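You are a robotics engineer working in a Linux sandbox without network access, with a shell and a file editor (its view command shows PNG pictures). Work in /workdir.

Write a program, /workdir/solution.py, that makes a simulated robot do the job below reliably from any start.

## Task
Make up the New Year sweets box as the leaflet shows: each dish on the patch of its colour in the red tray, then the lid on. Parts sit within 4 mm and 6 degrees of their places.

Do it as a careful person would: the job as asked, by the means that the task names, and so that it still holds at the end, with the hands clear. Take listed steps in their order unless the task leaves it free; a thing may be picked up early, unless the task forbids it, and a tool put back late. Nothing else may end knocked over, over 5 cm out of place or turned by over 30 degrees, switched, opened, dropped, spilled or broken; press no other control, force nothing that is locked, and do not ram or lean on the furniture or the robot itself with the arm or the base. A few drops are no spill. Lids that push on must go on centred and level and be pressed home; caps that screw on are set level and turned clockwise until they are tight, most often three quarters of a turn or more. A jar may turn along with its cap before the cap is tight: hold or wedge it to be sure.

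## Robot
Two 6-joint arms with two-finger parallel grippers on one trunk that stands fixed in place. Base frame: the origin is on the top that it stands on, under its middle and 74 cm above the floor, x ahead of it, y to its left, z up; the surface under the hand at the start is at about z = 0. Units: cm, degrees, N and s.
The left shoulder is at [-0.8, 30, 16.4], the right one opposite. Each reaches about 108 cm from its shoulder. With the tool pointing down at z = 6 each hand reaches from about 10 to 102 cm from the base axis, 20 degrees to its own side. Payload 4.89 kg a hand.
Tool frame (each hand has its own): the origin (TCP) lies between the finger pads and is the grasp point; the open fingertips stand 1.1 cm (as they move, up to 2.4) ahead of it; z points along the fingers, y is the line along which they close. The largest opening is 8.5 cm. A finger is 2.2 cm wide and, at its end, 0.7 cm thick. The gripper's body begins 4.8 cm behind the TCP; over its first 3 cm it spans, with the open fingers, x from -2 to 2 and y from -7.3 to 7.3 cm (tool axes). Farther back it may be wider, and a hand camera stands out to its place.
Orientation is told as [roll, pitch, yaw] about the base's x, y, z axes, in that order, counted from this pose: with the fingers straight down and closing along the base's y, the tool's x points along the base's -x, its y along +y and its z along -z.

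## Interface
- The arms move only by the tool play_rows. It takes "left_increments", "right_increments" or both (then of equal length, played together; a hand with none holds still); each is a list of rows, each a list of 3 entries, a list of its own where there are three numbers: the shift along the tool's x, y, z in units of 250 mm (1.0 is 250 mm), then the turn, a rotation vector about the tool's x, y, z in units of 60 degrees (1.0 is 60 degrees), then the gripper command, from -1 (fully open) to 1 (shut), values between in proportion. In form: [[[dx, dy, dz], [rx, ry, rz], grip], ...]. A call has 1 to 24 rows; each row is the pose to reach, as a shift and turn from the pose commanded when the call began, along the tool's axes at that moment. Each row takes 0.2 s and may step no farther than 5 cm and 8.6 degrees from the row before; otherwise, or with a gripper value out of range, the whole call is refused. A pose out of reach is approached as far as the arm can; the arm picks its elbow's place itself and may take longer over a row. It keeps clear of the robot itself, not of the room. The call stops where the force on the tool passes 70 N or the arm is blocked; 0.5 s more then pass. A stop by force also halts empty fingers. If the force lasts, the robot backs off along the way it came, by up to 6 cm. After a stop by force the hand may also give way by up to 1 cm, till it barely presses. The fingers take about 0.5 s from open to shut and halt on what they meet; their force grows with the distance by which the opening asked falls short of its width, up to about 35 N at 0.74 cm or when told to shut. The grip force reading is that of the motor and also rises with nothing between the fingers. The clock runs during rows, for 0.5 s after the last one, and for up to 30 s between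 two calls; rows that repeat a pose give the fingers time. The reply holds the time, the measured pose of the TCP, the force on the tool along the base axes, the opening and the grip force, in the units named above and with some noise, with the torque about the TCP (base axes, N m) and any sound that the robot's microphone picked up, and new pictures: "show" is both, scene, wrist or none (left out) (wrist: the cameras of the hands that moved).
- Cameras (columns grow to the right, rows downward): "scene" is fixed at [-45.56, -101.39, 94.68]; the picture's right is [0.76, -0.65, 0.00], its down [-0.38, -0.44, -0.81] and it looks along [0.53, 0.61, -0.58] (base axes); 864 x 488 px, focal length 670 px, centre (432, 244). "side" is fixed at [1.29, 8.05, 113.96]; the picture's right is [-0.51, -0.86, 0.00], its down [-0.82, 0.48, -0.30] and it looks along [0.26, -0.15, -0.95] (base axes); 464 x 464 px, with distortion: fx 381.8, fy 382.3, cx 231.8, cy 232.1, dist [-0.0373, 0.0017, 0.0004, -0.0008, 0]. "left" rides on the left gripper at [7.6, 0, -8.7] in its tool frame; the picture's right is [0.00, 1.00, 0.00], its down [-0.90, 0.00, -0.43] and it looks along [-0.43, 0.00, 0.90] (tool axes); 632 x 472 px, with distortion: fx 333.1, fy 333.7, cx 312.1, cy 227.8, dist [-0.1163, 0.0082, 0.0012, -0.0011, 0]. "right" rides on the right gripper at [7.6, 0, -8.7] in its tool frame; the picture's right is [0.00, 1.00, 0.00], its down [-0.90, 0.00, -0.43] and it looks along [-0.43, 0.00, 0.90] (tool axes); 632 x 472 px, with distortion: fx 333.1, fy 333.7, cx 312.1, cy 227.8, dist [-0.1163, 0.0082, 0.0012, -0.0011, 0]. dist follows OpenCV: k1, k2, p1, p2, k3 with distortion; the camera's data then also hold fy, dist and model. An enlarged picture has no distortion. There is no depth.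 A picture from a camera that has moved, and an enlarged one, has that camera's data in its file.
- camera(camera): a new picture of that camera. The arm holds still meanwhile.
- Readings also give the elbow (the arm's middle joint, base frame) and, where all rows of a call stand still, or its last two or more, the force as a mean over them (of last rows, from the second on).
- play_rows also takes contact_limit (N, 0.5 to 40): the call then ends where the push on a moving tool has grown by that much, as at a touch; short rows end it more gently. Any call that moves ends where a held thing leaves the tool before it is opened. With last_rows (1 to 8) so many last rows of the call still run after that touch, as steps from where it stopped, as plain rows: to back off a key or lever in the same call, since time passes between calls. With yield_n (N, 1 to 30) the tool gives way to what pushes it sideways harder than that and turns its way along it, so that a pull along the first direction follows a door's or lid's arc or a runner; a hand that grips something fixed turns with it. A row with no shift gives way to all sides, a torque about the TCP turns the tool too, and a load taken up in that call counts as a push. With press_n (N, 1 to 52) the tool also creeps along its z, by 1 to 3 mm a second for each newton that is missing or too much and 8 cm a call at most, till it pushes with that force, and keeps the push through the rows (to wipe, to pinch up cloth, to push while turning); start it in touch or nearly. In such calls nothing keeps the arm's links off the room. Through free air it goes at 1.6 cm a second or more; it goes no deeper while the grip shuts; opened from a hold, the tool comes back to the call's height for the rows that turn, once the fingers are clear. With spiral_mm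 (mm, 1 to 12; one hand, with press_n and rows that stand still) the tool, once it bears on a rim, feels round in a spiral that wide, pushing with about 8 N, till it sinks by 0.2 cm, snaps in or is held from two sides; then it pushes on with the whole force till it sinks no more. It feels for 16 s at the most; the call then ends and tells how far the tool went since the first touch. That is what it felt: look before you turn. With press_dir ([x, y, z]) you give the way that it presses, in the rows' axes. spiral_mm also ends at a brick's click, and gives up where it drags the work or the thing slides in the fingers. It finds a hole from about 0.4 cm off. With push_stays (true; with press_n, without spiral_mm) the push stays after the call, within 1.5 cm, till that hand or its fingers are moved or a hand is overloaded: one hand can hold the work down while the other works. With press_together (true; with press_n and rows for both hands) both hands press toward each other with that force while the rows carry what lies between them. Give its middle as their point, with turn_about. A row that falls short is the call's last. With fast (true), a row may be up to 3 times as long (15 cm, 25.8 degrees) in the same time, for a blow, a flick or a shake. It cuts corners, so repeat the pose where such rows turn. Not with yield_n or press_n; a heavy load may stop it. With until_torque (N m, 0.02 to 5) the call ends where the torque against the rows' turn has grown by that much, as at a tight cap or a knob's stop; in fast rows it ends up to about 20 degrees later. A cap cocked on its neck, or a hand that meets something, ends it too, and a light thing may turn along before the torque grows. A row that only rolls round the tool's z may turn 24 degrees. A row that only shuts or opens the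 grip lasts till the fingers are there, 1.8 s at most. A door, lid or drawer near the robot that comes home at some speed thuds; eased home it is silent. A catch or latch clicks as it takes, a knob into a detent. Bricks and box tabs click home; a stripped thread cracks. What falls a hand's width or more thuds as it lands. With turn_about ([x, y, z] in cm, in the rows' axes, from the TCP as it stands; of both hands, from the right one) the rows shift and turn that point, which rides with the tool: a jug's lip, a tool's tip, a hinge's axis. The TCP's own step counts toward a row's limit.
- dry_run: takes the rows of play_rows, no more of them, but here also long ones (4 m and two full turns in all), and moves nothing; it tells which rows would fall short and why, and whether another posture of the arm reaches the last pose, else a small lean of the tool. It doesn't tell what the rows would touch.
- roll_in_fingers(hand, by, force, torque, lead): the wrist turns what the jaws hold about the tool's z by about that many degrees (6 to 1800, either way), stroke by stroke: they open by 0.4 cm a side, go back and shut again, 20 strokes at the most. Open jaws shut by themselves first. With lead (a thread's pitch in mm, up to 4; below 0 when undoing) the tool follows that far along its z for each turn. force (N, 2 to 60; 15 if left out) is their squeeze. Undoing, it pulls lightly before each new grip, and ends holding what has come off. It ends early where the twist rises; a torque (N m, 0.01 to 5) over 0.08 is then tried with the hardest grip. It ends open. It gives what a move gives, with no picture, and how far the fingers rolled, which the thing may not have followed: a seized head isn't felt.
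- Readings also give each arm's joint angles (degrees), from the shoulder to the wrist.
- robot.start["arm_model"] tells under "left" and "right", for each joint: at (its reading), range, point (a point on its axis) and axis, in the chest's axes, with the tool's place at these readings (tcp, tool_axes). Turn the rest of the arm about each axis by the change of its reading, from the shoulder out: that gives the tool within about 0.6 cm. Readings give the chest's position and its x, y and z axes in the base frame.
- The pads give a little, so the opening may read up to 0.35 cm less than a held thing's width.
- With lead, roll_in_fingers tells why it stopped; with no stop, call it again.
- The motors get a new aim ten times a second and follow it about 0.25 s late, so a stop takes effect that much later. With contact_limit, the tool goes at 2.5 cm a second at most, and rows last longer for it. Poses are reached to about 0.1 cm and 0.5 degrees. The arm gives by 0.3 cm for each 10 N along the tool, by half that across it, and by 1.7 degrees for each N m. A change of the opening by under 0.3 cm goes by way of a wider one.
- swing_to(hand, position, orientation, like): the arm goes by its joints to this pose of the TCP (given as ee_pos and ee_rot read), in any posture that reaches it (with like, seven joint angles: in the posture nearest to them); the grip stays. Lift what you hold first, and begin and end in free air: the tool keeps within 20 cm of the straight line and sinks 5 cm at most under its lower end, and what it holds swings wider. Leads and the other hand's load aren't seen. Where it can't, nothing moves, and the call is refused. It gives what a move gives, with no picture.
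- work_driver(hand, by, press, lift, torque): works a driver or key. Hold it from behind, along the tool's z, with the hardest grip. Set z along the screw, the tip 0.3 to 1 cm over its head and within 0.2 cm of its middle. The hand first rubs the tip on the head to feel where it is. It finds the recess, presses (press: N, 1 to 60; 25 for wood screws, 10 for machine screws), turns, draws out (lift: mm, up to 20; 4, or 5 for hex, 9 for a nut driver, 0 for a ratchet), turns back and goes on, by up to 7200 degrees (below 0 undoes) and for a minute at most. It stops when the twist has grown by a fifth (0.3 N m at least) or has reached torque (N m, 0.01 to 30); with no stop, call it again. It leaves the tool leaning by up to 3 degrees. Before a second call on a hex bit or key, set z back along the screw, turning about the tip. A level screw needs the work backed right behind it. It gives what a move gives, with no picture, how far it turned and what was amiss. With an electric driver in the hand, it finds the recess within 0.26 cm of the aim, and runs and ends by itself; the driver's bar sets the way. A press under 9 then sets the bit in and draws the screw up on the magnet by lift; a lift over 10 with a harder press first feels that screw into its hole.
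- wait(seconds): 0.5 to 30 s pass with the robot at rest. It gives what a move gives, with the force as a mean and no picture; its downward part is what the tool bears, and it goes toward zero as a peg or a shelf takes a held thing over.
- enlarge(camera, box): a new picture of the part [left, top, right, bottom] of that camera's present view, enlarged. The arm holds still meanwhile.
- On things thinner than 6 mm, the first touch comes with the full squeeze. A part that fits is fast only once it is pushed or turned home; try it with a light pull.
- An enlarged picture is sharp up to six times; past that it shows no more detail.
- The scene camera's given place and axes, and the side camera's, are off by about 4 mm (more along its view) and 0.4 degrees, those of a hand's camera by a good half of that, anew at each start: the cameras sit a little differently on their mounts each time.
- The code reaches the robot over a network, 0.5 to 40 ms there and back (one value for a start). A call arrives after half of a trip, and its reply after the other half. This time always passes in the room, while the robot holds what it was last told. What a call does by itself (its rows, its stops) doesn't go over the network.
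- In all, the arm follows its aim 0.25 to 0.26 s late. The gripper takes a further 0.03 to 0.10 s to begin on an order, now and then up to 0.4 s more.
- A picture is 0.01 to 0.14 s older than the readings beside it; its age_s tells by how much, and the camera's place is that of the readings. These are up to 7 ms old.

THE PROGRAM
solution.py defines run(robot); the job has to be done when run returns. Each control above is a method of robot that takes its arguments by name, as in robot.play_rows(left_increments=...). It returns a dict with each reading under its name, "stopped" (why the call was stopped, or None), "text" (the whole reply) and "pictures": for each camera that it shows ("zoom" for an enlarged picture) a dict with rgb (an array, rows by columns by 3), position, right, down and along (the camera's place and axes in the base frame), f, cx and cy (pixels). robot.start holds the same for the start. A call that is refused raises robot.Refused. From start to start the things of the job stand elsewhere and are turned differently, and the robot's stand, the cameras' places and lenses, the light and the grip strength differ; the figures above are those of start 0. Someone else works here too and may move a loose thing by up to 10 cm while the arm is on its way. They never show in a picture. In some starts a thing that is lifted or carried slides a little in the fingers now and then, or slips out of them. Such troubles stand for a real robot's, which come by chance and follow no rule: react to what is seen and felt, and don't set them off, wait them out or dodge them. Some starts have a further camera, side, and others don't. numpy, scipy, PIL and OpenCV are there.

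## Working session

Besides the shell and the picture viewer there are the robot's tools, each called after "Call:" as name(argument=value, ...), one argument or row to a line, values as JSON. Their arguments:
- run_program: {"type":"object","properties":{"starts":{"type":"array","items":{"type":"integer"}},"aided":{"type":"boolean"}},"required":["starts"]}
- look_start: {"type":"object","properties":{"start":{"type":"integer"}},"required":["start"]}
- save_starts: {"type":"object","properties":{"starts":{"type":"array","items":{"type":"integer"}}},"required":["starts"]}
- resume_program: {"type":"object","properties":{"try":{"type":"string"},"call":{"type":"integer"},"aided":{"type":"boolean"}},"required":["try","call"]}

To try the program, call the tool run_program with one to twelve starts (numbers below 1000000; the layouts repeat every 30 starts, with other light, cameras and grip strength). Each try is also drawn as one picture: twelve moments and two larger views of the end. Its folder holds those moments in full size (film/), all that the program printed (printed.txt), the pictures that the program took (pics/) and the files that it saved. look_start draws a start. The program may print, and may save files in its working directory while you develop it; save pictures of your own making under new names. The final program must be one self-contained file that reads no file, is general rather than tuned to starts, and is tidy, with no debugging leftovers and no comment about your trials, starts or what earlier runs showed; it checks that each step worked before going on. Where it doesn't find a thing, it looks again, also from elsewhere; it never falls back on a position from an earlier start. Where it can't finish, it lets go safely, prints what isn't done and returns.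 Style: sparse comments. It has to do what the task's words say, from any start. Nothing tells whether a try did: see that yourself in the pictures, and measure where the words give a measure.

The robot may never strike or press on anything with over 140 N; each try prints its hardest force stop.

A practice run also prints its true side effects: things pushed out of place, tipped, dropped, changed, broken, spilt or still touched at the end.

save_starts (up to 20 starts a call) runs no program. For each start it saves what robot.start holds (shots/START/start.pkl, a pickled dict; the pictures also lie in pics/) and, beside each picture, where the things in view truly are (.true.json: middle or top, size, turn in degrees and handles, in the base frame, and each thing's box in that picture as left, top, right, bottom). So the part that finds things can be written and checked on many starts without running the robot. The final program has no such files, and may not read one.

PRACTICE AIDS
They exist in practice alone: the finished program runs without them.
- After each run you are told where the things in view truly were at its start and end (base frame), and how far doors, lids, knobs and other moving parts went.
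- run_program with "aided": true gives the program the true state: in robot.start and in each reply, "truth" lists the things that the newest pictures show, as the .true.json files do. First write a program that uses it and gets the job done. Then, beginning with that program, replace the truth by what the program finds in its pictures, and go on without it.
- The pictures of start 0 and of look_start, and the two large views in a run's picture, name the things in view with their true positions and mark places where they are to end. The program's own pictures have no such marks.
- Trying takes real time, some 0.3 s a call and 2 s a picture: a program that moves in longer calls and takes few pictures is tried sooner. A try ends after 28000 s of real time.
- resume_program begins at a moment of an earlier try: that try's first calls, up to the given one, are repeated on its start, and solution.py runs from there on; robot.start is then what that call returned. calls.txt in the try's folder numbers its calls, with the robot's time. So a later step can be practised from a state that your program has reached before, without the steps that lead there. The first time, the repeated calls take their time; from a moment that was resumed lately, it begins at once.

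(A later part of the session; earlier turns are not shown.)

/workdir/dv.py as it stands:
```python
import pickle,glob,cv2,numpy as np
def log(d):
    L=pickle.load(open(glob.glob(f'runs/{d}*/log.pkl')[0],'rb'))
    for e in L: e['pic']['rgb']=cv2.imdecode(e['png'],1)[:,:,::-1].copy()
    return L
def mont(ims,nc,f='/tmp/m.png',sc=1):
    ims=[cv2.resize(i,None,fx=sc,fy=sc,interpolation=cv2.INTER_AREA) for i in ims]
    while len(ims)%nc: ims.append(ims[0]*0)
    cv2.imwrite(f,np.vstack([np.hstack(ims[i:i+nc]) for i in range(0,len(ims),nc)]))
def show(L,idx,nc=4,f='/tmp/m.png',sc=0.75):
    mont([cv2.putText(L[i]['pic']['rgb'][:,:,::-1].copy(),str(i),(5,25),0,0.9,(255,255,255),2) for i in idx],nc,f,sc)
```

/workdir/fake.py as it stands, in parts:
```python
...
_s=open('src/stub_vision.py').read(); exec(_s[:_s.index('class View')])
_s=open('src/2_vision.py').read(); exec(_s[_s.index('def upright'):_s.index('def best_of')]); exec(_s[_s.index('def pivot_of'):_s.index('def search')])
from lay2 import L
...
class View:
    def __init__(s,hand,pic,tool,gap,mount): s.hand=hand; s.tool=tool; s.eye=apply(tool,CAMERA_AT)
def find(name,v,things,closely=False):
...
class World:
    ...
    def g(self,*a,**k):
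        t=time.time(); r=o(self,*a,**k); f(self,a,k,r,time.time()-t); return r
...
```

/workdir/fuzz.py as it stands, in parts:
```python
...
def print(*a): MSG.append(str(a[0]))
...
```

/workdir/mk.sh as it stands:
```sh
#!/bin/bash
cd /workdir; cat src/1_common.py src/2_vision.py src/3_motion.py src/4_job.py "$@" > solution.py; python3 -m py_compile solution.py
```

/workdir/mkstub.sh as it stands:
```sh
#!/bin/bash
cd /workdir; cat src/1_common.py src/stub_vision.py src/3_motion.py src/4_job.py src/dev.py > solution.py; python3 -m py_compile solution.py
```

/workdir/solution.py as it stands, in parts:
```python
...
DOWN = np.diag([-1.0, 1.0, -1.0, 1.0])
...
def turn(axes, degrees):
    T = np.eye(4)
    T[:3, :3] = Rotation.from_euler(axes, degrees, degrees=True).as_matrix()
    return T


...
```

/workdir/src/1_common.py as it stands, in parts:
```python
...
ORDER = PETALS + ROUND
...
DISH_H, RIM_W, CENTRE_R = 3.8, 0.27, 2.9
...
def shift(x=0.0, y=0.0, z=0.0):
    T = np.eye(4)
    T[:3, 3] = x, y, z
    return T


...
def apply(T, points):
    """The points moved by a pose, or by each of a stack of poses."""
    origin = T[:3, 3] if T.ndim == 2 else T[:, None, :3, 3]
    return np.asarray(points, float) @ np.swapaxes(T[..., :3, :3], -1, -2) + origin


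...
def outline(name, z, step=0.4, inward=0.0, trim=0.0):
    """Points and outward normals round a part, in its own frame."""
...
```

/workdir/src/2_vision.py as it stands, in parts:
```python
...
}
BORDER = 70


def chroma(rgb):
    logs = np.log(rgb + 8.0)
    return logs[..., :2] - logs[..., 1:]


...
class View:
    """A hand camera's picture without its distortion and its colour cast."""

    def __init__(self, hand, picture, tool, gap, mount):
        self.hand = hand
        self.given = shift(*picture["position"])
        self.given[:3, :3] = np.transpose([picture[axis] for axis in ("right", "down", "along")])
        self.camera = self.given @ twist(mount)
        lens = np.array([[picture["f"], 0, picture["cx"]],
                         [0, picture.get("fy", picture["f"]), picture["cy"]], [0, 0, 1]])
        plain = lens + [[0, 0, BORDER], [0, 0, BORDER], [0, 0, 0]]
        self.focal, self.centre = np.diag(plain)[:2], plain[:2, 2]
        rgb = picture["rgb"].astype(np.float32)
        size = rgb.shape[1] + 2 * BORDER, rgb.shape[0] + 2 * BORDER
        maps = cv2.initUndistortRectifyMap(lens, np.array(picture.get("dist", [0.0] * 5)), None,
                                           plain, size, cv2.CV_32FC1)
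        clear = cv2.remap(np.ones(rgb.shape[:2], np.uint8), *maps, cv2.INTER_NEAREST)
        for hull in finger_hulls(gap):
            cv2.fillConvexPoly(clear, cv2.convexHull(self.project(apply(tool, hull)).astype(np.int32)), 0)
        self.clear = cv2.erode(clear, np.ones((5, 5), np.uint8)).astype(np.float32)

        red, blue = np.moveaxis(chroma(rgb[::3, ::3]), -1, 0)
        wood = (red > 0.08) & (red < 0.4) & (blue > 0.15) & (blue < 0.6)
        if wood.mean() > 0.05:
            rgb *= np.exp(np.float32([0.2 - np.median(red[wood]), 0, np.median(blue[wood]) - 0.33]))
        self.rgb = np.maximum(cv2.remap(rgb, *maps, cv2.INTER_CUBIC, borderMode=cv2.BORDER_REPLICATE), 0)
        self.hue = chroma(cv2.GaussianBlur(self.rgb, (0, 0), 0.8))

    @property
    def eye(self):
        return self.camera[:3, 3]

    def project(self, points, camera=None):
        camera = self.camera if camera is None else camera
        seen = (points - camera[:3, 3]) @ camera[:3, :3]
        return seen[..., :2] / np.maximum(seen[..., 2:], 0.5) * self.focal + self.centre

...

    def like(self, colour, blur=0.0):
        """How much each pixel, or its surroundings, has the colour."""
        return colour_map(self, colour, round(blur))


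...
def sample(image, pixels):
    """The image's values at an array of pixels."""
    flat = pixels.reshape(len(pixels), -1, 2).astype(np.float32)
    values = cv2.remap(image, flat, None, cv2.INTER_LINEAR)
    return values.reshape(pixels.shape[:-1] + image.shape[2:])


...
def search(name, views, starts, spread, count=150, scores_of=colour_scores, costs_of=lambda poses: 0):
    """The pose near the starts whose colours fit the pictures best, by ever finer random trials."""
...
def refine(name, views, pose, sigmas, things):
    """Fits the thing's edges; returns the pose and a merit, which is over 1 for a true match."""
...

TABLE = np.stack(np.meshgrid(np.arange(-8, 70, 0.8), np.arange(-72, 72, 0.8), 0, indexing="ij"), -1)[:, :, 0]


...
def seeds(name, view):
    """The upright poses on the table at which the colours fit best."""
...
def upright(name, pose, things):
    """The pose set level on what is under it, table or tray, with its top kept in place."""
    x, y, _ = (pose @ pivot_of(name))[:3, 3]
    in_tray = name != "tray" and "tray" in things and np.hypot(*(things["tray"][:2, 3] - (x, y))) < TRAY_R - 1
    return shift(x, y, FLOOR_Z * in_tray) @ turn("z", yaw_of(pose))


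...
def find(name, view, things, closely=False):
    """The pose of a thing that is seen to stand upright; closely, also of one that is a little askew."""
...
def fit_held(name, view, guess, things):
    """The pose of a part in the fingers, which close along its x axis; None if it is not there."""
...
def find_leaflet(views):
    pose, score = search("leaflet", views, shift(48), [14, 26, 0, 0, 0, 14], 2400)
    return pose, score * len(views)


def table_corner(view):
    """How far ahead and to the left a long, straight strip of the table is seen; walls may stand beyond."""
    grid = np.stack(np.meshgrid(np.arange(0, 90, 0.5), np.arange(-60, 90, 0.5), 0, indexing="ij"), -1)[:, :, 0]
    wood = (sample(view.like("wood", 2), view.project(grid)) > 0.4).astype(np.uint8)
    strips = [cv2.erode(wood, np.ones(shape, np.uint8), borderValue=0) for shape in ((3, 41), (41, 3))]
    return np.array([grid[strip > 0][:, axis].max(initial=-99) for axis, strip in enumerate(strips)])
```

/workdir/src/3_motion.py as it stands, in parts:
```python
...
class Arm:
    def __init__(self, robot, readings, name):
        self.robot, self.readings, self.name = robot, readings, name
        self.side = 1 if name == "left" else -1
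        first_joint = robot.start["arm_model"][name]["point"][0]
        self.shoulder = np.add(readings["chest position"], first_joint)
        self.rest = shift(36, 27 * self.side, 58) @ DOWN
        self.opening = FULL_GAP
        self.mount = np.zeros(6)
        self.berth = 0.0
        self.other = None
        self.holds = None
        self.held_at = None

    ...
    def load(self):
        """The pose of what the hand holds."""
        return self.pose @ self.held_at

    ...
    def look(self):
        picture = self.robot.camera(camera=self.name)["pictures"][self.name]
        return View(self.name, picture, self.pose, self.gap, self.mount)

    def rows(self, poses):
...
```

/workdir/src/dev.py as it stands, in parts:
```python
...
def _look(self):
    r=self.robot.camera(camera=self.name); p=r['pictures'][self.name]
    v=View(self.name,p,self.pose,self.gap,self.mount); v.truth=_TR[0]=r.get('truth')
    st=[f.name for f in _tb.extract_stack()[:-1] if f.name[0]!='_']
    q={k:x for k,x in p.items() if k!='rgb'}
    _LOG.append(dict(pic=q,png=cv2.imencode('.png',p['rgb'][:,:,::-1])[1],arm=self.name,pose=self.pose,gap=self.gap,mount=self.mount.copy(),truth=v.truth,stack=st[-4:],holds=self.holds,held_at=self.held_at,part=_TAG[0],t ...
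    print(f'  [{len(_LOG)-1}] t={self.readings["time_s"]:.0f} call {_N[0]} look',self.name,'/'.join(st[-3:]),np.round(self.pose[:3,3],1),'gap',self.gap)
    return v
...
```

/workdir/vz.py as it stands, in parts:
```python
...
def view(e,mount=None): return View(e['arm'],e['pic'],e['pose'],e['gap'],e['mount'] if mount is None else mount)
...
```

View /tmp/m.png

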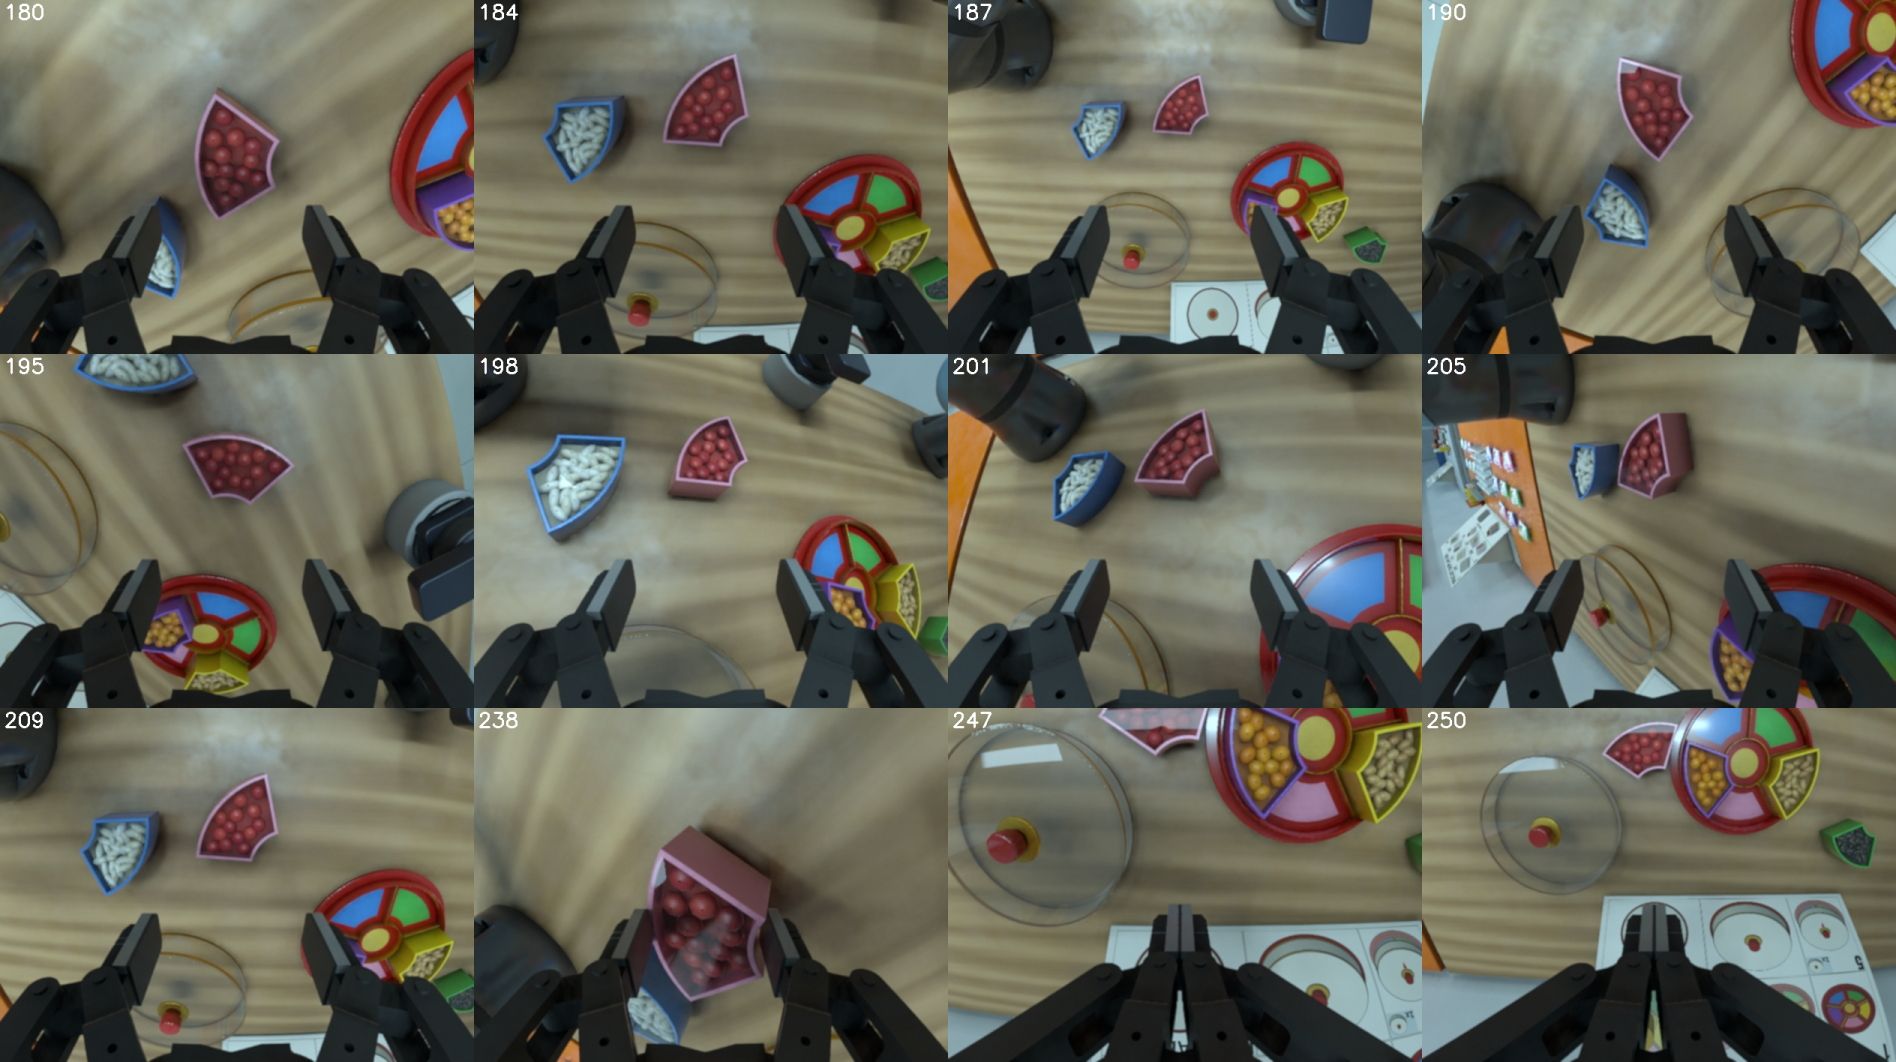

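```bash
cd /workdir && export OMP_NUM_THREADS=1 OPENBLAS_NUM_THREADS=1 && cat > pv.py <<'E'
"""views from the pics/ folder of a plain run"""
import glob,json,os
for f in ('1_common.py','2_vision.py'): exec(compile(open(os.environ.get('SRC','src')+'/'+f).read(),f,'exec'))
np.set_printoptions(precision=2,suppress=True,linewidth=200)
_C=shift(7.6,0,-8.7); _a=np.radians(25.4); _C[:3,:3]=np.transpose([[0,1,0],[-np.cos(_a),0,-np.sin(_a)],[-np.sin(_a),0,np.cos(_a)]])
def pic(f):
    p=json.load(open(f[:-3]+'json')); p['rgb']=cv2.imread(f)[:,:,::-1].copy(); return p
def pview(d,i,gap=7.2):
    f=glob.glob(f'runs/{d}/pics/{i:03d}_*.png')[0]; p=pic(f)
    G=shift(*p['position']); G[:3,:3]=np.transpose([p[a] for a in ('right','down','along')])
    v=View(f.split('_')[-1][:-4],p,G@np.linalg.inv(_C),gap,np.zeros(6)); v.raw=p['rgb']; return v
E
cat > t62.py <<'E'
exec(open('pv.py').read())
for i in [8,12,25,28,70,74,180,184,187,190,195,198,201,205,209,238,250]:
    v=pview('039_start155',i); rgb=v.raw.astype(np.float32)
    red,blue=np.moveaxis(chroma(rgb[::3,::3]),-1,0); wood=(red>0.08)&(red<0.4)&(blue>0.15)&(blue<0.6); w2=(red>-0.05)&(red<0.4)&(blue>0.1)&(blue<0.6)
    s=f'{i} {v.hand} wood {wood.mean():.2f} med {np.median(red[wood]):.2f} {np.median(blue[wood]):.2f} wide {w2.mean():.2f} {np.median(red[w2]):.2f} {np.median(blue[w2]):.2f}'
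    for n in ('pink','blue'):
        fits=[]
        for st in seeds(n,v):
            P,sc=search(n,[v],upright(n,st,{}),[1,1,0,0,0,15]); P,m=refine(n,[v],P,[1,1,0,0,0,10],{}); fits.append((m,sc,P))
        if fits:
            m,sc,P=max(fits,key=lambda f:f[0]); h=sample(v.hue,v.project(apply(P,outline(n,DISH_H,0.9,RIM_W/2)[0]))[None])[0]
            s+=f' | {n} m {m:.2f} sc {sc:.2f} {P[:2,3]} rim {np.median(h,0)}'
    print(s)
E
python3 t62.py
```

```text
8 left wood 0.42 med 0.19 0.29 wide 0.46 0.19 0.28
12 left wood 0.52 med 0.20 0.30 wide 0.57 0.20 0.29 | pink m 0.00 sc 0.37 [ 16.28 -16.86] rim [ 0.33 -0.01]
25 right wood 0.02 med 0.36 0.50 wide 0.40 0.01 0.19
28 right wood 0.01 med 0.23 0.33 wide 0.49 0.02 0.21 | blue m 0.00 sc 0.28 [53.59  5.82] rim [-0.14 -0.01]
70 right wood 0.01 med 0.17 0.35 wide 0.52 0.02 0.21
74 right wood 0.02 med 0.22 0.33 wide 0.50 0.03 0.22
180 right wood 0.02 med 0.15 0.30 wide 0.58 0.02 0.19
184 right wood 0.01 med 0.13 0.25 wide 0.60 0.02 0.20
187 right wood 0.01 med 0.29 0.41 wide 0.56 0.02 0.20
190 right wood 0.01 med 0.21 0.37 wide 0.55 0.01 0.18 | blue m 0.00 sc 0.19 [ -8.3  -21.43] rim [0. 0.]
195 right wood 0.01 med 0.14 0.36 wide 0.56 0.02 0.20 | blue m 0.00 sc 0.18 [ -8.33 -11.39] rim [0. 0.]
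198 right wood 0.01 med 0.19 0.29 wide 0.53 0.01 0.19 | blue m 0.47 sc 0.31 [ 18.57 -29.01] rim [-0.48 -0.36]
201 right wood 0.02 med 0.24 0.40 wide 0.54 0.01 0.17
205 right wood 0.04 med 0.28 0.39 wide 0.47 0.02 0.19 | blue m 0.01 sc 0.26 [  7.07 -35.37] rim [-0.13  0.  ]
209 right wood 0.01 med 0.14 0.30 wide 0.59 0.02 0.20
238 right wood 0.02 med 0.14 0.20 wide 0.62 0.02 0.19
250 right wood 0.01 med 0.26 0.38 wide 0.47 0.02 0.21
```

```bash
cd /workdir; cat > t63.py <<'E'
exec(open('pv.py').read())
G=np.stack(np.meshgrid(np.arange(5,48,0.5),np.arange(-45,45,0.5),0,indexing='ij'),-1)[:,:,0]
seen=set(); R=[]
for d in sorted(os.listdir('runs')):
    k=d.split('start')[-1]
    if k in seen or int(d[:3])<20: continue
    for h in ('left','right'):
        F=sorted(glob.glob(f'runs/{d}/pics/*_{h}.png'))
        if len(F)<4: continue
        seen.add(k)
        v=pview(d,int(os.path.basename(F[1])[:3]),8.5); rgb=v.raw.astype(np.float32)[:270].reshape(-1,3)
        c=np.median(chroma(rgb),0); R.append((*c,np.median(rgb.mean(1)),int(k),h))
R.sort(); print(len(R))
for r in R[:8]+R[-8:]: print('%.2f %.2f lum %.0f'%r[:3],r[3:])
A=np.array([r[:3] for r in R]); print(A.mean(0),A.std(0),A.min(0),A.max(0),np.corrcoef(A.T)[0,1])
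E
python3 t63.py; du -sh shots/0 runs; df -h . | tail -1
```

```text
78
0.01 0.17 lum 129 (155, 'right')
0.08 0.16 lum 100 (142, 'left')
0.11 0.16 lum 101 (188, 'left')
0.12 0.23 lum 118 (141, 'left')
0.12 0.16 lum 90 (128, 'left')
0.13 0.25 lum 131 (141, 'right')
0.13 0.22 lum 137 (151, 'right')
0.14 0.19 lum 116 (157, 'left')
0.23 0.32 lum 107 (137, 'right')
0.24 0.26 lum 139 (156, 'right')
0.24 0.29 lum 99 (146, 'right')
0.24 0.35 lum 92 (135, 'left')
0.24 0.32 lum 103 (154, 'left')
0.25 0.37 lum 99 (137, 'left')
0.25 0.30 lum 106 (143, 'right')
0.26 0.33 lum 104 (135, 'right')
[  0.19   0.27 107.89] [ 0.04  0.05 14.44] [ 0.01  0.16 74.  ] [  0.26   0.38 139.33] 0.7945789572886972
5.1M	shots/0
2.6G	runs
/dev/vda        252G  4.4G   77G   6% /
```

Call:
save_starts(
  starts=[1000,1001,1002,1003,1004,1005,1006,1007,1008,1009,1010,1011,1012,1013,1014,1015,1016,1017,1018,1019],
)

```text
shots/1000: start.pkl, pics/000_scene.true.json, pics/000_right.true.json, pics/000_left.true.json, pics/000_side.true.json
shots/1001: start.pkl, pics/000_scene.true.json, pics/000_right.true.json, pics/000_left.true.json, pics/000_side.true.json
shots/1002: start.pkl, pics/000_scene.true.json, pics/000_right.true.json, pics/000_left.true.json, pics/000_side.true.json
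shots/1003: start.pkl, pics/000_scene.true.json, pics/000_right.true.json, pics/000_left.true.json, pics/000_side.true.json
shots/1004: start.pkl, pics/000_scene.true.json, pics/000_right.true.json, pics/000_left.true.json, pics/000_side.true.json
shots/1005: start.pkl, pics/000_scene.true.json, pics/000_right.true.json, pics/000_left.true.json, pics/000_side.true.json
shots/1006: start.pkl, pics/000_scene.true.json, pics/000_right.true.json, pics/000_left.true.json, pics/000_side.true.json
shots/1007: start.pkl, pics/000_scene.true.json, pics/000_right.true.json, pics/000_left.true.json, pics/000_side.true.json
shots/1008: start.pkl, pics/000_scene.true.json, pics/000_right.true.json, pics/000_left.true.json, pics/000_side.true.json
shots/1009: start.pkl, pics/000_scene.true.json, pics/000_right.true.json, pics/000_left.true.json, pics/000_side.true.json
shots/1010: start.pkl, pics/000_scene.true.json, pics/000_right.true.json, pics/000_left.true.json, pics/000_side.true.json
shots/1011: start.pkl, pics/000_scene.true.json, pics/000_right.true.json, pics/000_left.true.json, pics/000_side.true.json
shots/1012: start.pkl, pics/000_scene.true.json, pics/000_right.true.json, pics/000_left.true.json, pics/000_side.true.json
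shots/1013: start.pkl, pics/000_scene.true.json, pics/000_right.true.json, pics/000_left.true.json, pics/000_side.true.json
shots/1014: start.pkl, pics/000_scene.true.json, pics/000_right.true.json, pics/000_left.true.json, pics/000_side.true.json
shots/1015: start.pkl, pics/000_scene.true.json, pics/000_right.true.json, pics/000_left.true.json, pics/000_side.true.json
shots/1016: start.pkl, pics/000_scene.true.json, pics/000_right.true.json, pics/000_left.true.json, pics/000_side.true.json
shots/1017: start.pkl, pics/000_scene.true.json, pics/000_right.true.json, pics/000_left.true.json, pics/000_side.true.json
shots/1018: start.pkl, pics/000_scene.true.json, pics/000_right.true.json, pics/000_left.true.json, pics/000_side.true.json
shots/1019: start.pkl, pics/000_scene.true.json, pics/000_right.true.json, pics/000_left.true.json, pics/000_side.true.json
```

```bash
cd /workdir && export OMP_NUM_THREADS=1 OPENBLAS_NUM_THREADS=1 && python3 - <<'E'
p='src/2_vision.py'; s=open(p).read()
old=s[s.index('        red, blue = np.moveaxis(chroma(rgb[::3, ::3]), -1, 0)'):s.index('        self.hue = chroma(cv2.GaussianBlur')]
new='''        self.rgb = np.maximum(cv2.remap(rgb, *maps, cv2.INTER_CUBIC, borderMode=cv2.BORDER_REPLICATE), 0)
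        self.wood = self.table_hue() if wood is None else wood
        hues = chroma(rgb[::3, ::3]).reshape(-1, 2)
        wooden = (np.abs(hues - self.wood - 0.04) < (0.16, 0.2)).all(1)
        red, blue = np.median(hues[wooden], axis=0) if wooden.mean() > 0.05 else self.wood
        self.rgb *= np.exp(np.float32([0.2 - red, 0, blue - 0.33]))
'''
s=s.replace(old,new)
s=s.replace('''    """A hand camera's picture without its distortion and its colour cast."""

    def __init__(self, hand, picture, tool, gap, mount):''','''    """A hand camera's picture without its distortion and its colour cast, which the hue of the table's wood tells."""

    def __init__(self, hand, picture, tool, gap, mount, wood=None):''')
s=s.replace('''    def like(self, colour, blur=0.0):
''','''    def table_hue(self):
        """The usual hue where the picture shows the middle of the table."""
        pixels = self.project(TABLE[(np.abs(TABLE[..., :2] - (26, 0)) < (22, 45)).all(-1)])[:, None]
        return np.median(chroma(sample(self.rgb, pixels)[sample(self.clear, pixels) > 0.9]), axis=0)

    def like(self, colour, blur=0.0):
''')
t='TABLE = np.stack(np.meshgrid(np.arange(-8, 70, 0.8), np.arange(-72, 72, 0.8), 0, indexing="ij"), -1)[:, :, 0]\n'
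s=s.replace(t+'\n\n','').replace('BORDER = 70\n','BORDER = 70\n'+t)
open(p,'w').write(s)
p='src/3_motion.py'; s=open(p).read()
s=s.replace('''        return View(self.name, picture, self.pose, self.gap, self.mount)
''','''        view = View(self.name, picture, self.pose, self.gap, self.mount, self.wood)
        self.wood = view.wood
        return view
''').replace('''        self.mount = np.zeros(6)
''','''        self.mount = np.zeros(6)
        self.wood = None
''')
open(p,'w').write(s)
p='src/dev.py'; s=open(p).read()
s=s.replace("v=View(self.name,p,self.pose,self.gap,self.mount);","v=View(self.name,p,self.pose,self.gap,self.mount,self.wood); self.wood=v.wood;")
open(p,'w').write(s)
E
diff src_old9/2_vision.py src/2_vision.py; python3 t62.py | cut -c1-3,55-; ls runs/*/log.pkl | tail -40 | tr '\n' ' '
```

```text
20a21
> TABLE = np.stack(np.meshgrid(np.arange(-8, 70, 0.8), np.arange(-72, 72, 0.8), 0, indexing="ij"), -1)[:, :, 0]
47c48
<     """A hand camera's picture without its distortion and its colour cast."""
---
>     """A hand camera's picture without its distortion and its colour cast, which the hue of the table's wood tells."""
49c50
<     def __init__(self, hand, picture, tool, gap, mount):
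---
>     def __init__(self, hand, picture, tool, gap, mount, wood=None):
67,70d67
<         red, blue = np.moveaxis(chroma(rgb[::3, ::3]), -1, 0)
<         wood = (red > 0.08) & (red < 0.4) & (blue > 0.15) & (blue < 0.6)
<         if wood.mean() > 0.05:
<             rgb *= np.exp(np.float32([0.2 - np.median(red[wood]), 0, np.median(blue[wood]) - 0.33]))
71a69,73
>         self.wood = self.table_hue() if wood is None else wood
>         hues = chroma(rgb[::3, ::3]).reshape(-1, 2)
>         wooden = (np.abs(hues - self.wood - 0.04) < (0.16, 0.2)).all(1)
>         red, blue = np.median(hues[wooden], axis=0) if wooden.mean() > 0.05 else self.wood
>         self.rgb *= np.exp(np.float32([0.2 - red, 0, blue - 0.33]))
86a89,93
>     def table_hue(self):
>         """The usual hue where the picture shows the middle of the table."""
>         pixels = self.project(TABLE[(np.abs(TABLE[..., :2] - (26, 0)) < (22, 45)).all(-1)])[:, None]
>         return np.median(chroma(sample(self.rgb, pixels)[sample(self.clear, pixels) > 0.9]), axis=0)
> 
392,394d398
< 
< TABLE = np.stack(np.meshgrid(np.arange(-8, 70, 0.8), np.arange(-72, 72, 0.8), 0, indexing="ij"), -1)[:, :, 0]
< 
8 l
12 pink m 0.00 sc 0.32 [ 16.4 -16.8] rim [0.33 0.  ]
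25 
28  blue m 0.00 sc 0.30 [ 18.46 -29.59] rim [-0.07 -0.04]
70 
74 
180| pink m 5.23 sc 0.74 [ 16.12 -16.7 ] rim [ 0.37 -0.04] | blue m 0.00 sc 0.32 [ 18.65 -29.08] rim [-0.09  0.06]
184| pink m 6.62 sc 0.89 [ 16.21 -16.73] rim [ 0.34 -0.05] | blue m 3.41 sc 0.73 [ 18.63 -29.04] rim [-0.36 -0.26]
187| pink m 6.23 sc 0.87 [ 16.23 -16.82] rim [ 0.35 -0.02] | blue m 3.72 sc 0.72 [ 18.57 -29.1 ] rim [-0.21 -0.19]
190| pink m 5.79 sc 0.86 [ 16.03 -16.69] rim [ 0.33 -0.01] | blue m 3.64 sc 0.75 [ 18.47 -28.97] rim [-0.28 -0.2 ]
195| pink m 6.39 sc 0.88 [ 16.36 -16.64] rim [ 0.35 -0.04] | blue m 0.05 sc 0.31 [-0.36  2.54] rim [-0.04  0.  ]
198| pink m 5.22 sc 0.79 [ 16.12 -16.79] rim [ 0.37 -0.02] | blue m 4.50 sc 0.75 [ 18.57 -29.02] rim [-0.3  -0.21]
201| pink m 4.27 sc 0.77 [ 16.13 -16.84] rim [0.35 0.01] | blue m 3.81 sc 0.80 [ 18.58 -29.17] rim [-0.29 -0.21]
205| pink m 3.13 sc 0.65 [ 16.18 -16.9 ] rim [ 0.37 -0.03] | blue m 2.98 sc 0.63 [ 18.71 -29.35] rim [-0.18 -0.15]
209| pink m 6.75 sc 0.89 [ 16.2  -16.74] rim [ 0.35 -0.04] | blue m 3.46 sc 0.73 [ 18.64 -29.04] rim [-0.34 -0.25]
238
250| pink m 3.44 sc 0.69 [ 30.5  -12.03] rim [ 0.26 -0.01]
runs/015_start8/log.pkl runs/016_start6/log.pkl runs/017_start8/log.pkl runs/018_start22/log.pkl runs/018_start8/log.pkl runs/019_start22/log.pkl runs/020_start0/log.pkl runs/021_start1/log.pkl runs/021_start17/log.pkl runs/021_start2/log.pkl runs/021_start8/log.pkl runs/022_start10/log.pkl runs/022_start11/log.pkl runs/022_start12/log.pkl runs/022_start3/log.pkl runs/022_start4/log.pkl runs/022_start5/log.pkl runs/022_start7/log.pkl runs/022_start9/log.pkl runs/023_start13/log.pkl runs/023_start14/log.pkl runs/023_start15/log.pkl runs/023_start18/log.pkl runs/026_start25/log.pkl runs/026_start28/log.pkl runs/026_start29/log.pkl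 runs/027_start25/log.pkl runs/028_start27/log.pkl runs/029_start28/log.pkl runs/030_start100/log.pkl runs/030_start102/log.pkl runs/030_start105/log.pkl runs/030_start107/log.pkl runs/030_start109/log.pkl runs/030_start90/log.pkl runs/030_start96/log.pkl runs/030_start98/log.pkl runs/031_start7/log.pkl runs/036_start120/log.pkl runs/036_start133/log.pkl 
```

```bash
cd /workdir && export OMP_NUM_THREADS=1 OPENBLAS_NUM_THREADS=1 && cat > t64.py <<'E'
import sys
from dv import log
exec(open('pv.py').read())
OLD={}
for f in ('1_common.py','2_vision.py'): exec(open('src_old9/'+f).read(),OLD)
R=np.random.default_rng(1)
def cast(r,b): return lambda a:a*np.exp([r,0,-b])
M={'old':None,'same':lambda a:a,'cold':cast(-.2,-.15),'warm':cast(.2,.2),'green':cast(-.15,.15),'mag':cast(.15,-.15),'dark':lambda a:a*0.6,'bright':lambda a:a*1.45,
   'blur':lambda a:cv2.GaussianBlur(a,(0,0),1.0),'grain':lambda a:a+R.normal(0,6,a.shape)}
S={m:collections.Counter() for m in M}; E={m:[] for m in M}
for d in sys.argv[1:]:
    L=log(d); ref={}
    for m,f in M.items():
        wood={}; SV=[]
        for i,e in enumerate(L):
            st=e['stack'][-1]; sv='survey' in e['stack']
            if not(sv or st in('confirm','place','measure_hold')): continue
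            if st=='measure_hold' and i%2: continue
            if f is None: v=OLD['View'](e['arm'],e['pic'],e['pose'],e['gap'],e['mount'])
            else:
                p=dict(e['pic'],rgb=f(e['pic']['rgb'].astype(np.float32)).clip(0,255).astype(np.uint8))
                v=View(e['arm'],p,e['pose'],e['gap'],e['mount'],wood.get(e['arm'])); wood[e['arm']]=v.wood
            if sv: SV.append(v); continue
            n=e['part']
            P=fit_held(n,v,e['pose']@e['held_at'],e['things']) if st=='measure_hold' else find(n,v,e['things'],True)
            S[m]['n']+=1
            if P is None: S[m][st[:4]+' '+n]+=1
            elif m=='old': ref[i]=P
            elif i in ref: E[m].append(np.linalg.norm((P-ref[i])[:3,3]))
        lf,sc=find_leaflet(SV); c=np.max([table_corner(v) for v in SV],0)
        miss=[n for n in ORDER+('tray',) if not any(find(n,v,{}) is not None for v in SV)]
        if m=='old': c0=c
        if sc<=0.8 or miss or np.abs(c-c0).max()>1: print(d,m,'leaflet %.2f'%sc,miss,c,c0,flush=True)
for m in M: print(m,dict(S[m]),np.percentile(E[m] or [0],[50,95,100]))
E
(timeout 570 python3 t64.py 030_start100 030_start102 030_start105 > /tmp/f1.txt 2>&1 &)
timeout 570 python3 t64.py 030_start90 030_start96 036_start133 > /tmp/f2.txt 2>&1; sleep 8; cat /tmp/f1.txt /tmp/f2.txt
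```

```text
030_start102 warm leaflet 2.11 ['purple'] [72.5 71. ] [72.5 71. ]
030_start102 dark leaflet 2.17 ['purple'] [72.5 71. ] [72.5 71. ]
030_start102 bright leaflet 2.21 ['pink'] [72.5 71. ] [72.5 71. ]
030_start102 blur leaflet 2.19 ['purple'] [72.5 71. ] [72.5 71. ]
030_start105 bright leaflet 2.30 ['purple'] [73. 71.] [73. 71.]
030_start105 blur leaflet 2.23 ['purple'] [73. 71.] [73. 71.]
old {'n': 111} [0. 0. 0.]
same {'n': 111} [0.   0.01 0.02]
cold {'n': 111} [0.   0.01 0.03]
warm {'n': 111} [0.   0.01 0.02]
green {'n': 111} [0.   0.01 0.03]
mag {'n': 111} [0.   0.01 0.01]
dark {'n': 111} [0.   0.01 1.86]
bright {'n': 111} [0.   0.01 2.04]
blur {'n': 111} [0.01 0.02 1.91]
grain {'n': 111} [0.   0.02 0.13]
old {'n': 118} [0. 0. 0.]
same {'n': 118} [0.   0.01 0.02]
cold {'n': 118} [0.   0.01 0.01]
warm {'n': 118} [0.   0.01 0.25]
green {'n': 118} [0.   0.01 0.02]
mag {'n': 118} [0.   0.01 0.01]
dark {'n': 118} [0.   0.01 0.03]
bright {'n': 118, 'conf pink': 1} [0.   0.01 0.02]
blur {'n': 118} [0.01 0.03 0.04]
grain {'n': 118} [0.   0.02 0.05]
```

Call:
save_starts(
  starts=[1020,1021,1022,1023,1024,1025,1026,1027,1028,1029,1030,1031,1032,1033,1034,1035,1036,1037,1038,1039],
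)

```text
shots/1020: start.pkl, pics/000_scene.true.json, pics/000_right.true.json, pics/000_left.true.json, pics/000_side.true.json
shots/1021: start.pkl, pics/000_scene.true.json, pics/000_right.true.json, pics/000_left.true.json, pics/000_side.true.json
shots/1022: start.pkl, pics/000_scene.true.json, pics/000_right.true.json, pics/000_left.true.json, pics/000_side.true.json
shots/1023: start.pkl, pics/000_scene.true.json, pics/000_right.true.json, pics/000_left.true.json, pics/000_side.true.json
shots/1024: start.pkl, pics/000_scene.true.json, pics/000_right.true.json, pics/000_left.true.json, pics/000_side.true.json
shots/1025: start.pkl, pics/000_scene.true.json, pics/000_right.true.json, pics/000_left.true.json, pics/000_side.true.json
shots/1026: start.pkl, pics/000_scene.true.json, pics/000_right.true.json, pics/000_left.true.json, pics/000_side.true.json
shots/1027: start.pkl, pics/000_scene.true.json, pics/000_right.true.json, pics/000_left.true.json, pics/000_side.true.json
shots/1028: start.pkl, pics/000_scene.true.json, pics/000_right.true.json, pics/000_left.true.json, pics/000_side.true.json
shots/1029: start.pkl, pics/000_scene.true.json, pics/000_right.true.json, pics/000_left.true.json, pics/000_side.true.json
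shots/1030: start.pkl, pics/000_scene.true.json, pics/000_right.true.json, pics/000_left.true.json, pics/000_side.true.json
shots/1031: start.pkl, pics/000_scene.true.json, pics/000_right.true.json, pics/000_left.true.json, pics/000_side.true.json
shots/1032: start.pkl, pics/000_scene.true.json, pics/000_right.true.json, pics/000_left.true.json, pics/000_side.true.json
shots/1033: start.pkl, pics/000_scene.true.json, pics/000_right.true.json, pics/000_left.true.json, pics/000_side.true.json
shots/1034: start.pkl, pics/000_scene.true.json, pics/000_right.true.json, pics/000_left.true.json, pics/000_side.true.json
shots/1035: start.pkl, pics/000_scene.true.json, pics/000_right.true.json, pics/000_left.true.json, pics/000_side.true.json
shots/1036: start.pkl, pics/000_scene.true.json, pics/000_right.true.json, pics/000_left.true.json, pics/000_side.true.json
shots/1037: start.pkl, pics/000_scene.true.json, pics/000_right.true.json, pics/000_left.true.json, pics/000_side.true.json
shots/1038: start.pkl, pics/000_scene.true.json, pics/000_right.true.json, pics/000_left.true.json, pics/000_side.true.json
shots/1039: start.pkl, pics/000_scene.true.json, pics/000_right.true.json, pics/000_left.true.json, pics/000_side.true.json
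```

Call:
save_starts(
  starts=[1040,1041,1042,1043,1044,1045,1046,1047,1048,1049,1050,1051,1052,1053,1054,1055,1056,1057,1058,1059],
)

```text
shots/1040: start.pkl, pics/000_scene.true.json, pics/000_right.true.json, pics/000_left.true.json, pics/000_side.true.json
shots/1041: start.pkl, pics/000_scene.true.json, pics/000_right.true.json, pics/000_left.true.json, pics/000_side.true.json
shots/1042: start.pkl, pics/000_scene.true.json, pics/000_right.true.json, pics/000_left.true.json, pics/000_side.true.json
shots/1043: start.pkl, pics/000_scene.true.json, pics/000_right.true.json, pics/000_left.true.json, pics/000_side.true.json
shots/1044: start.pkl, pics/000_scene.true.json, pics/000_right.true.json, pics/000_left.true.json, pics/000_side.true.json
shots/1045: start.pkl, pics/000_scene.true.json, pics/000_right.true.json, pics/000_left.true.json, pics/000_side.true.json
shots/1046: start.pkl, pics/000_scene.true.json, pics/000_right.true.json, pics/000_left.true.json, pics/000_side.true.json
shots/1047: start.pkl, pics/000_scene.true.json, pics/000_right.true.json, pics/000_left.true.json, pics/000_side.true.json
shots/1048: start.pkl, pics/000_scene.true.json, pics/000_right.true.json, pics/000_left.true.json, pics/000_side.true.json
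shots/1049: start.pkl, pics/000_scene.true.json, pics/000_right.true.json, pics/000_left.true.json, pics/000_side.true.json
shots/1050: start.pkl, pics/000_scene.true.json, pics/000_right.true.json, pics/000_left.true.json, pics/000_side.true.json
shots/1051: start.pkl, pics/000_scene.true.json, pics/000_right.true.json, pics/000_left.true.json, pics/000_side.true.json
shots/1052: start.pkl, pics/000_scene.true.json, pics/000_right.true.json, pics/000_left.true.json, pics/000_side.true.json
shots/1053: start.pkl, pics/000_scene.true.json, pics/000_right.true.json, pics/000_left.true.json, pics/000_side.true.json
shots/1054: start.pkl, pics/000_scene.true.json, pics/000_right.true.json, pics/000_left.true.json, pics/000_side.true.json
shots/1055: start.pkl, pics/000_scene.true.json, pics/000_right.true.json, pics/000_left.true.json, pics/000_side.true.json
shots/1056: start.pkl, pics/000_scene.true.json, pics/000_right.true.json, pics/000_left.true.json, pics/000_side.true.json
shots/1057: start.pkl, pics/000_scene.true.json, pics/000_right.true.json, pics/000_left.true.json, pics/000_side.true.json
shots/1058: start.pkl, pics/000_scene.true.json, pics/000_right.true.json, pics/000_left.true.json, pics/000_side.true.json
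shots/1059: start.pkl, pics/000_scene.true.json, pics/000_right.true.json, pics/000_left.true.json, pics/000_side.true.json
```

Call:
save_starts(
  starts=[1060,1061,1062,1063,1064,1065,1066,1067,1068,1069,1070,1071,1072,1073,1074,1075,1076,1077,1078,1079],
)

```text
shots/1060: start.pkl, pics/000_scene.true.json, pics/000_right.true.json, pics/000_left.true.json, pics/000_side.true.json
shots/1061: start.pkl, pics/000_scene.true.json, pics/000_right.true.json, pics/000_left.true.json, pics/000_side.true.json
shots/1062: start.pkl, pics/000_scene.true.json, pics/000_right.true.json, pics/000_left.true.json, pics/000_side.true.json
shots/1063: start.pkl, pics/000_scene.true.json, pics/000_right.true.json, pics/000_left.true.json, pics/000_side.true.json
shots/1064: start.pkl, pics/000_scene.true.json, pics/000_right.true.json, pics/000_left.true.json, pics/000_side.true.json
shots/1065: start.pkl, pics/000_scene.true.json, pics/000_right.true.json, pics/000_left.true.json, pics/000_side.true.json
shots/1066: start.pkl, pics/000_scene.true.json, pics/000_right.true.json, pics/000_left.true.json, pics/000_side.true.json
shots/1067: start.pkl, pics/000_scene.true.json, pics/000_right.true.json, pics/000_left.true.json, pics/000_side.true.json
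shots/1068: start.pkl, pics/000_scene.true.json, pics/000_right.true.json, pics/000_left.true.json, pics/000_side.true.json
shots/1069: start.pkl, pics/000_scene.true.json, pics/000_right.true.json, pics/000_left.true.json, pics/000_side.true.json
shots/1070: start.pkl, pics/000_scene.true.json, pics/000_right.true.json, pics/000_left.true.json, pics/000_side.true.json
shots/1071: start.pkl, pics/000_scene.true.json, pics/000_right.true.json, pics/000_left.true.json, pics/000_side.true.json
shots/1072: start.pkl, pics/000_scene.true.json, pics/000_right.true.json, pics/000_left.true.json, pics/000_side.true.json
shots/1073: start.pkl, pics/000_scene.true.json, pics/000_right.true.json, pics/000_left.true.json, pics/000_side.true.json
shots/1074: start.pkl, pics/000_scene.true.json, pics/000_right.true.json, pics/000_left.true.json, pics/000_side.true.json
shots/1075: start.pkl, pics/000_scene.true.json, pics/000_right.true.json, pics/000_left.true.json, pics/000_side.true.json
shots/1076: start.pkl, pics/000_scene.true.json, pics/000_right.true.json, pics/000_left.true.json, pics/000_side.true.json
shots/1077: start.pkl, pics/000_scene.true.json, pics/000_right.true.json, pics/000_left.true.json, pics/000_side.true.json
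shots/1078: start.pkl, pics/000_scene.true.json, pics/000_right.true.json, pics/000_left.true.json, pics/000_side.true.json
shots/1079: start.pkl, pics/000_scene.true.json, pics/000_right.true.json, pics/000_left.true.json, pics/000_side.true.json
```

Call:
save_starts(
  starts=[1080,1081,1082,1083,1084,1085,1086,1087,1088,1089,1090,1091,1092,1093,1094,1095,1096,1097,1098,1099],
)

```text
shots/1080: start.pkl, pics/000_scene.true.json, pics/000_right.true.json, pics/000_left.true.json, pics/000_side.true.json
shots/1081: start.pkl, pics/000_scene.true.json, pics/000_right.true.json, pics/000_left.true.json, pics/000_side.true.json
shots/1082: start.pkl, pics/000_scene.true.json, pics/000_right.true.json, pics/000_left.true.json, pics/000_side.true.json
shots/1083: start.pkl, pics/000_scene.true.json, pics/000_right.true.json, pics/000_left.true.json, pics/000_side.true.json
shots/1084: start.pkl, pics/000_scene.true.json, pics/000_right.true.json, pics/000_left.true.json, pics/000_side.true.json
shots/1085: start.pkl, pics/000_scene.true.json, pics/000_right.true.json, pics/000_left.true.json, pics/000_side.true.json
shots/1086: start.pkl, pics/000_scene.true.json, pics/000_right.true.json, pics/000_left.true.json, pics/000_side.true.json
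shots/1087: start.pkl, pics/000_scene.true.json, pics/000_right.true.json, pics/000_left.true.json, pics/000_side.true.json
shots/1088: start.pkl, pics/000_scene.true.json, pics/000_right.true.json, pics/000_left.true.json, pics/000_side.true.json
shots/1089: start.pkl, pics/000_scene.true.json, pics/000_right.true.json, pics/000_left.true.json, pics/000_side.true.json
start 1090: the simulator could not run this start; take another
shots/1091: start.pkl, pics/000_scene.true.json, pics/000_right.true.json, pics/000_left.true.json, pics/000_side.true.json
shots/1092: start.pkl, pics/000_scene.true.json, pics/000_right.true.json, pics/000_left.true.json, pics/000_side.true.json
shots/1093: start.pkl, pics/000_scene.true.json, pics/000_right.true.json, pics/000_left.true.json, pics/000_side.true.json
shots/1094: start.pkl, pics/000_scene.true.json, pics/000_right.true.json, pics/000_left.true.json, pics/000_side.true.json
shots/1095: start.pkl, pics/000_scene.true.json, pics/000_right.true.json, pics/000_left.true.json, pics/000_side.true.json
shots/1096: start.pkl, pics/000_scene.true.json, pics/000_right.true.json, pics/000_left.true.json, pics/000_side.true.json
shots/1097: start.pkl, pics/000_scene.true.json, pics/000_right.true.json, pics/000_left.true.json, pics/000_side.true.json
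shots/1098: start.pkl, pics/000_scene.true.json, pics/000_right.true.json, pics/000_left.true.json, pics/000_side.true.json
shots/1099: start.pkl, pics/000_scene.true.json, pics/000_right.true.json, pics/000_left.true.json, pics/000_side.true.json
```

```bash
cd /workdir && export OMP_NUM_THREADS=1 OPENBLAS_NUM_THREADS=1; cat > t65.py <<'E'
import pickle
exec(open('pv.py').read())
R=[]
for k in range(1000,1100):
    if not os.path.exists(f'shots/{k}/start.pkl'): continue
    S=pickle.load(open(f'shots/{k}/start.pkl','rb'))
    for h in ('left','right'):
        p=S['pictures'][h]; T=shift(*S[h+'_ee_pos'])@turn('xyz',S[h+'_ee_rot'])@DOWN
        v=View(h,p,T,8.5,np.zeros(6)); g=p['rgb'].astype(np.float32).mean(2)
        lap=np.abs(g-cv2.blur(g,(3,3))); m=g>50
        e1=np.hypot(*np.gradient(cv2.GaussianBlur(g,(0,0),0.6))); e2=np.hypot(*np.gradient(cv2.GaussianBlur(g,(0,0),3)))
        top=e2>np.percentile(e2,99)
        R.append((k,h=='right',*v.wood,v.wood[0]-v.wood[1],np.median(g[:250]),np.median(lap[m]),np.percentile(e1[top]/e2[top],90),p['f']))
A=np.array(R)
for j,n in enumerate(('red','blue','diff','lum','grain','sharp','f'),2):
    B=A[np.argsort(A[:,j])]; print(n,'med %.2f'%np.median(B[:,j]),*['%d%s:%.2f'%(r[0],'lr'[int(r[1])],r[j]) for r in np.r_[B[:5],B[-5:]]])
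E
python3 t65.py; ./mk.sh; awk 'length>120' solution.py | wc -l; sed -i 's/def __init__(s,hand,pic,tool,gap,mount): s.hand=hand;/def __init__(s,hand,pic,tool,gap,mount,wood=None): s.wood=wood; s.hand=hand;/' fake.py; python3 fake.py 5
```

```text
red med nan 1026l:-0.04 1061l:-0.03 1079l:-0.00 1056l:0.02 1056r:0.05 1057l:nan 1089r:nan 1018l:nan 1071l:nan 1019r:nan
blue med nan 1026l:0.03 1056l:0.08 1079l:0.08 1061l:0.08 1079r:0.10 1081l:nan 1089r:nan 1071l:nan 1018l:nan 1048l:nan
diff med nan 1050l:-0.17 1015r:-0.16 1016l:-0.15 1061r:-0.15 1020l:-0.14 1089r:nan 1048l:nan 1044l:nan 1093l:nan 1070l:nan
lum med 107.50 1009l:76.33 1073l:76.67 1018l:77.33 1037r:78.33 1098l:78.33 1091r:140.67 1048r:141.67 1096r:142.00 1042r:142.67 1004l:143.00
grain med 0.52 1018l:0.44 1026l:0.44 1018r:0.44 1070l:0.44 1056l:0.44 1088l:0.63 1048r:0.63 1083r:0.63 1056r:0.67 1004l:0.67
sharp med 3.34 1089r:2.49 1094l:2.50 1033r:2.53 1023r:2.54 1018r:2.56 1089l:3.95 1015r:3.97 1076l:4.02 1006l:4.02 1055r:4.06
f med 333.10 1000l:333.10 1000r:333.10 1001l:333.10 1001r:333.10 1002l:333.10 1097r:333.10 1098l:333.10 1098r:333.10 1099l:333.10 1099r:333.10
0
5 The sweets box is made up.
     pu:lg -S ye:rg pi:rg -S bl:lg gr:lg ce:lvrvrvr li:r | calls 170 t 343 over dishes 62 tray 87 wall 5.8
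numpy/_core/fromnumeric.py:3860: RuntimeWarning: Mean of empty slice.
  return _methods._mean(a, axis=axis, dtype=dtype,
numpy/_core/_methods.py:136: RuntimeWarning: invalid value encountered in divide
  ret = um.true_divide(
```

```bash
cd /workdir && export OMP_NUM_THREADS=1 OPENBLAS_NUM_THREADS=1 && python3 - <<'E'
s=open('t65.py').read()
s=s.replace("v=View(h,p,T,8.5,np.zeros(6));","H=chroma(p['rgb'][:270:2,::2].astype(np.float32)).reshape(-1,2); w=(H[:,0]>-.08)&(H[:,0]<.5)&(H[:,1]>.13)&(H[:,1]<.6); v=View(h,p,T,8.5,np.zeros(6),np.median(H[w],0) if w.mean()>0.3 else np.array([.19,.28]));")
open('t65.py','w').write(s)
E
python3 t65.py
```

```text
red med 0.19 1056r:0.05 1014r:0.07 1028l:0.08 1019r:0.09 1071l:0.12 1096l:0.26 1087r:0.26 1087l:0.26 1046l:0.26 1023l:0.28
blue med 0.29 1021r:0.20 1057r:0.21 1056r:0.21 1022r:0.22 1022l:0.22 1013l:0.34 1052l:0.35 1016l:0.35 1030l:0.35 1050l:0.36
diff med -0.10 1019r:-0.19 1050l:-0.18 1016l:-0.17 1028l:-0.17 1056r:-0.16 1087l:-0.05 1067r:-0.05 1042l:-0.04 1057l:-0.04 1022l:-0.03
lum med 107.50 1009l:76.33 1073l:76.67 1018l:77.33 1037r:78.33 1098l:78.33 1091r:140.67 1048r:141.67 1096r:142.00 1042r:142.67 1004l:143.00
grain med 0.52 1018l:0.44 1026l:0.44 1018r:0.44 1070l:0.44 1056l:0.44 1088l:0.63 1048r:0.63 1083r:0.63 1056r:0.67 1004l:0.67
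sharp med 3.34 1089r:2.49 1094l:2.50 1033r:2.53 1023r:2.54 1018r:2.56 1089l:3.95 1015r:3.97 1076l:4.02 1006l:4.02 1055r:4.06
f med 333.10 1000l:333.10 1000r:333.10 1001l:333.10 1001r:333.10 1002l:333.10 1097r:333.10 1098l:333.10 1098r:333.10 1099l:333.10 1099r:333.10
```

```bash
cd /workdir && ./mk.sh && python3 -c "import solution" && rm -rf src_old10 && cp -r src src_old10 && md5sum solution.py
```

```text
e1015d3fcff4152b983299b9baacd9ef  solution.py
```

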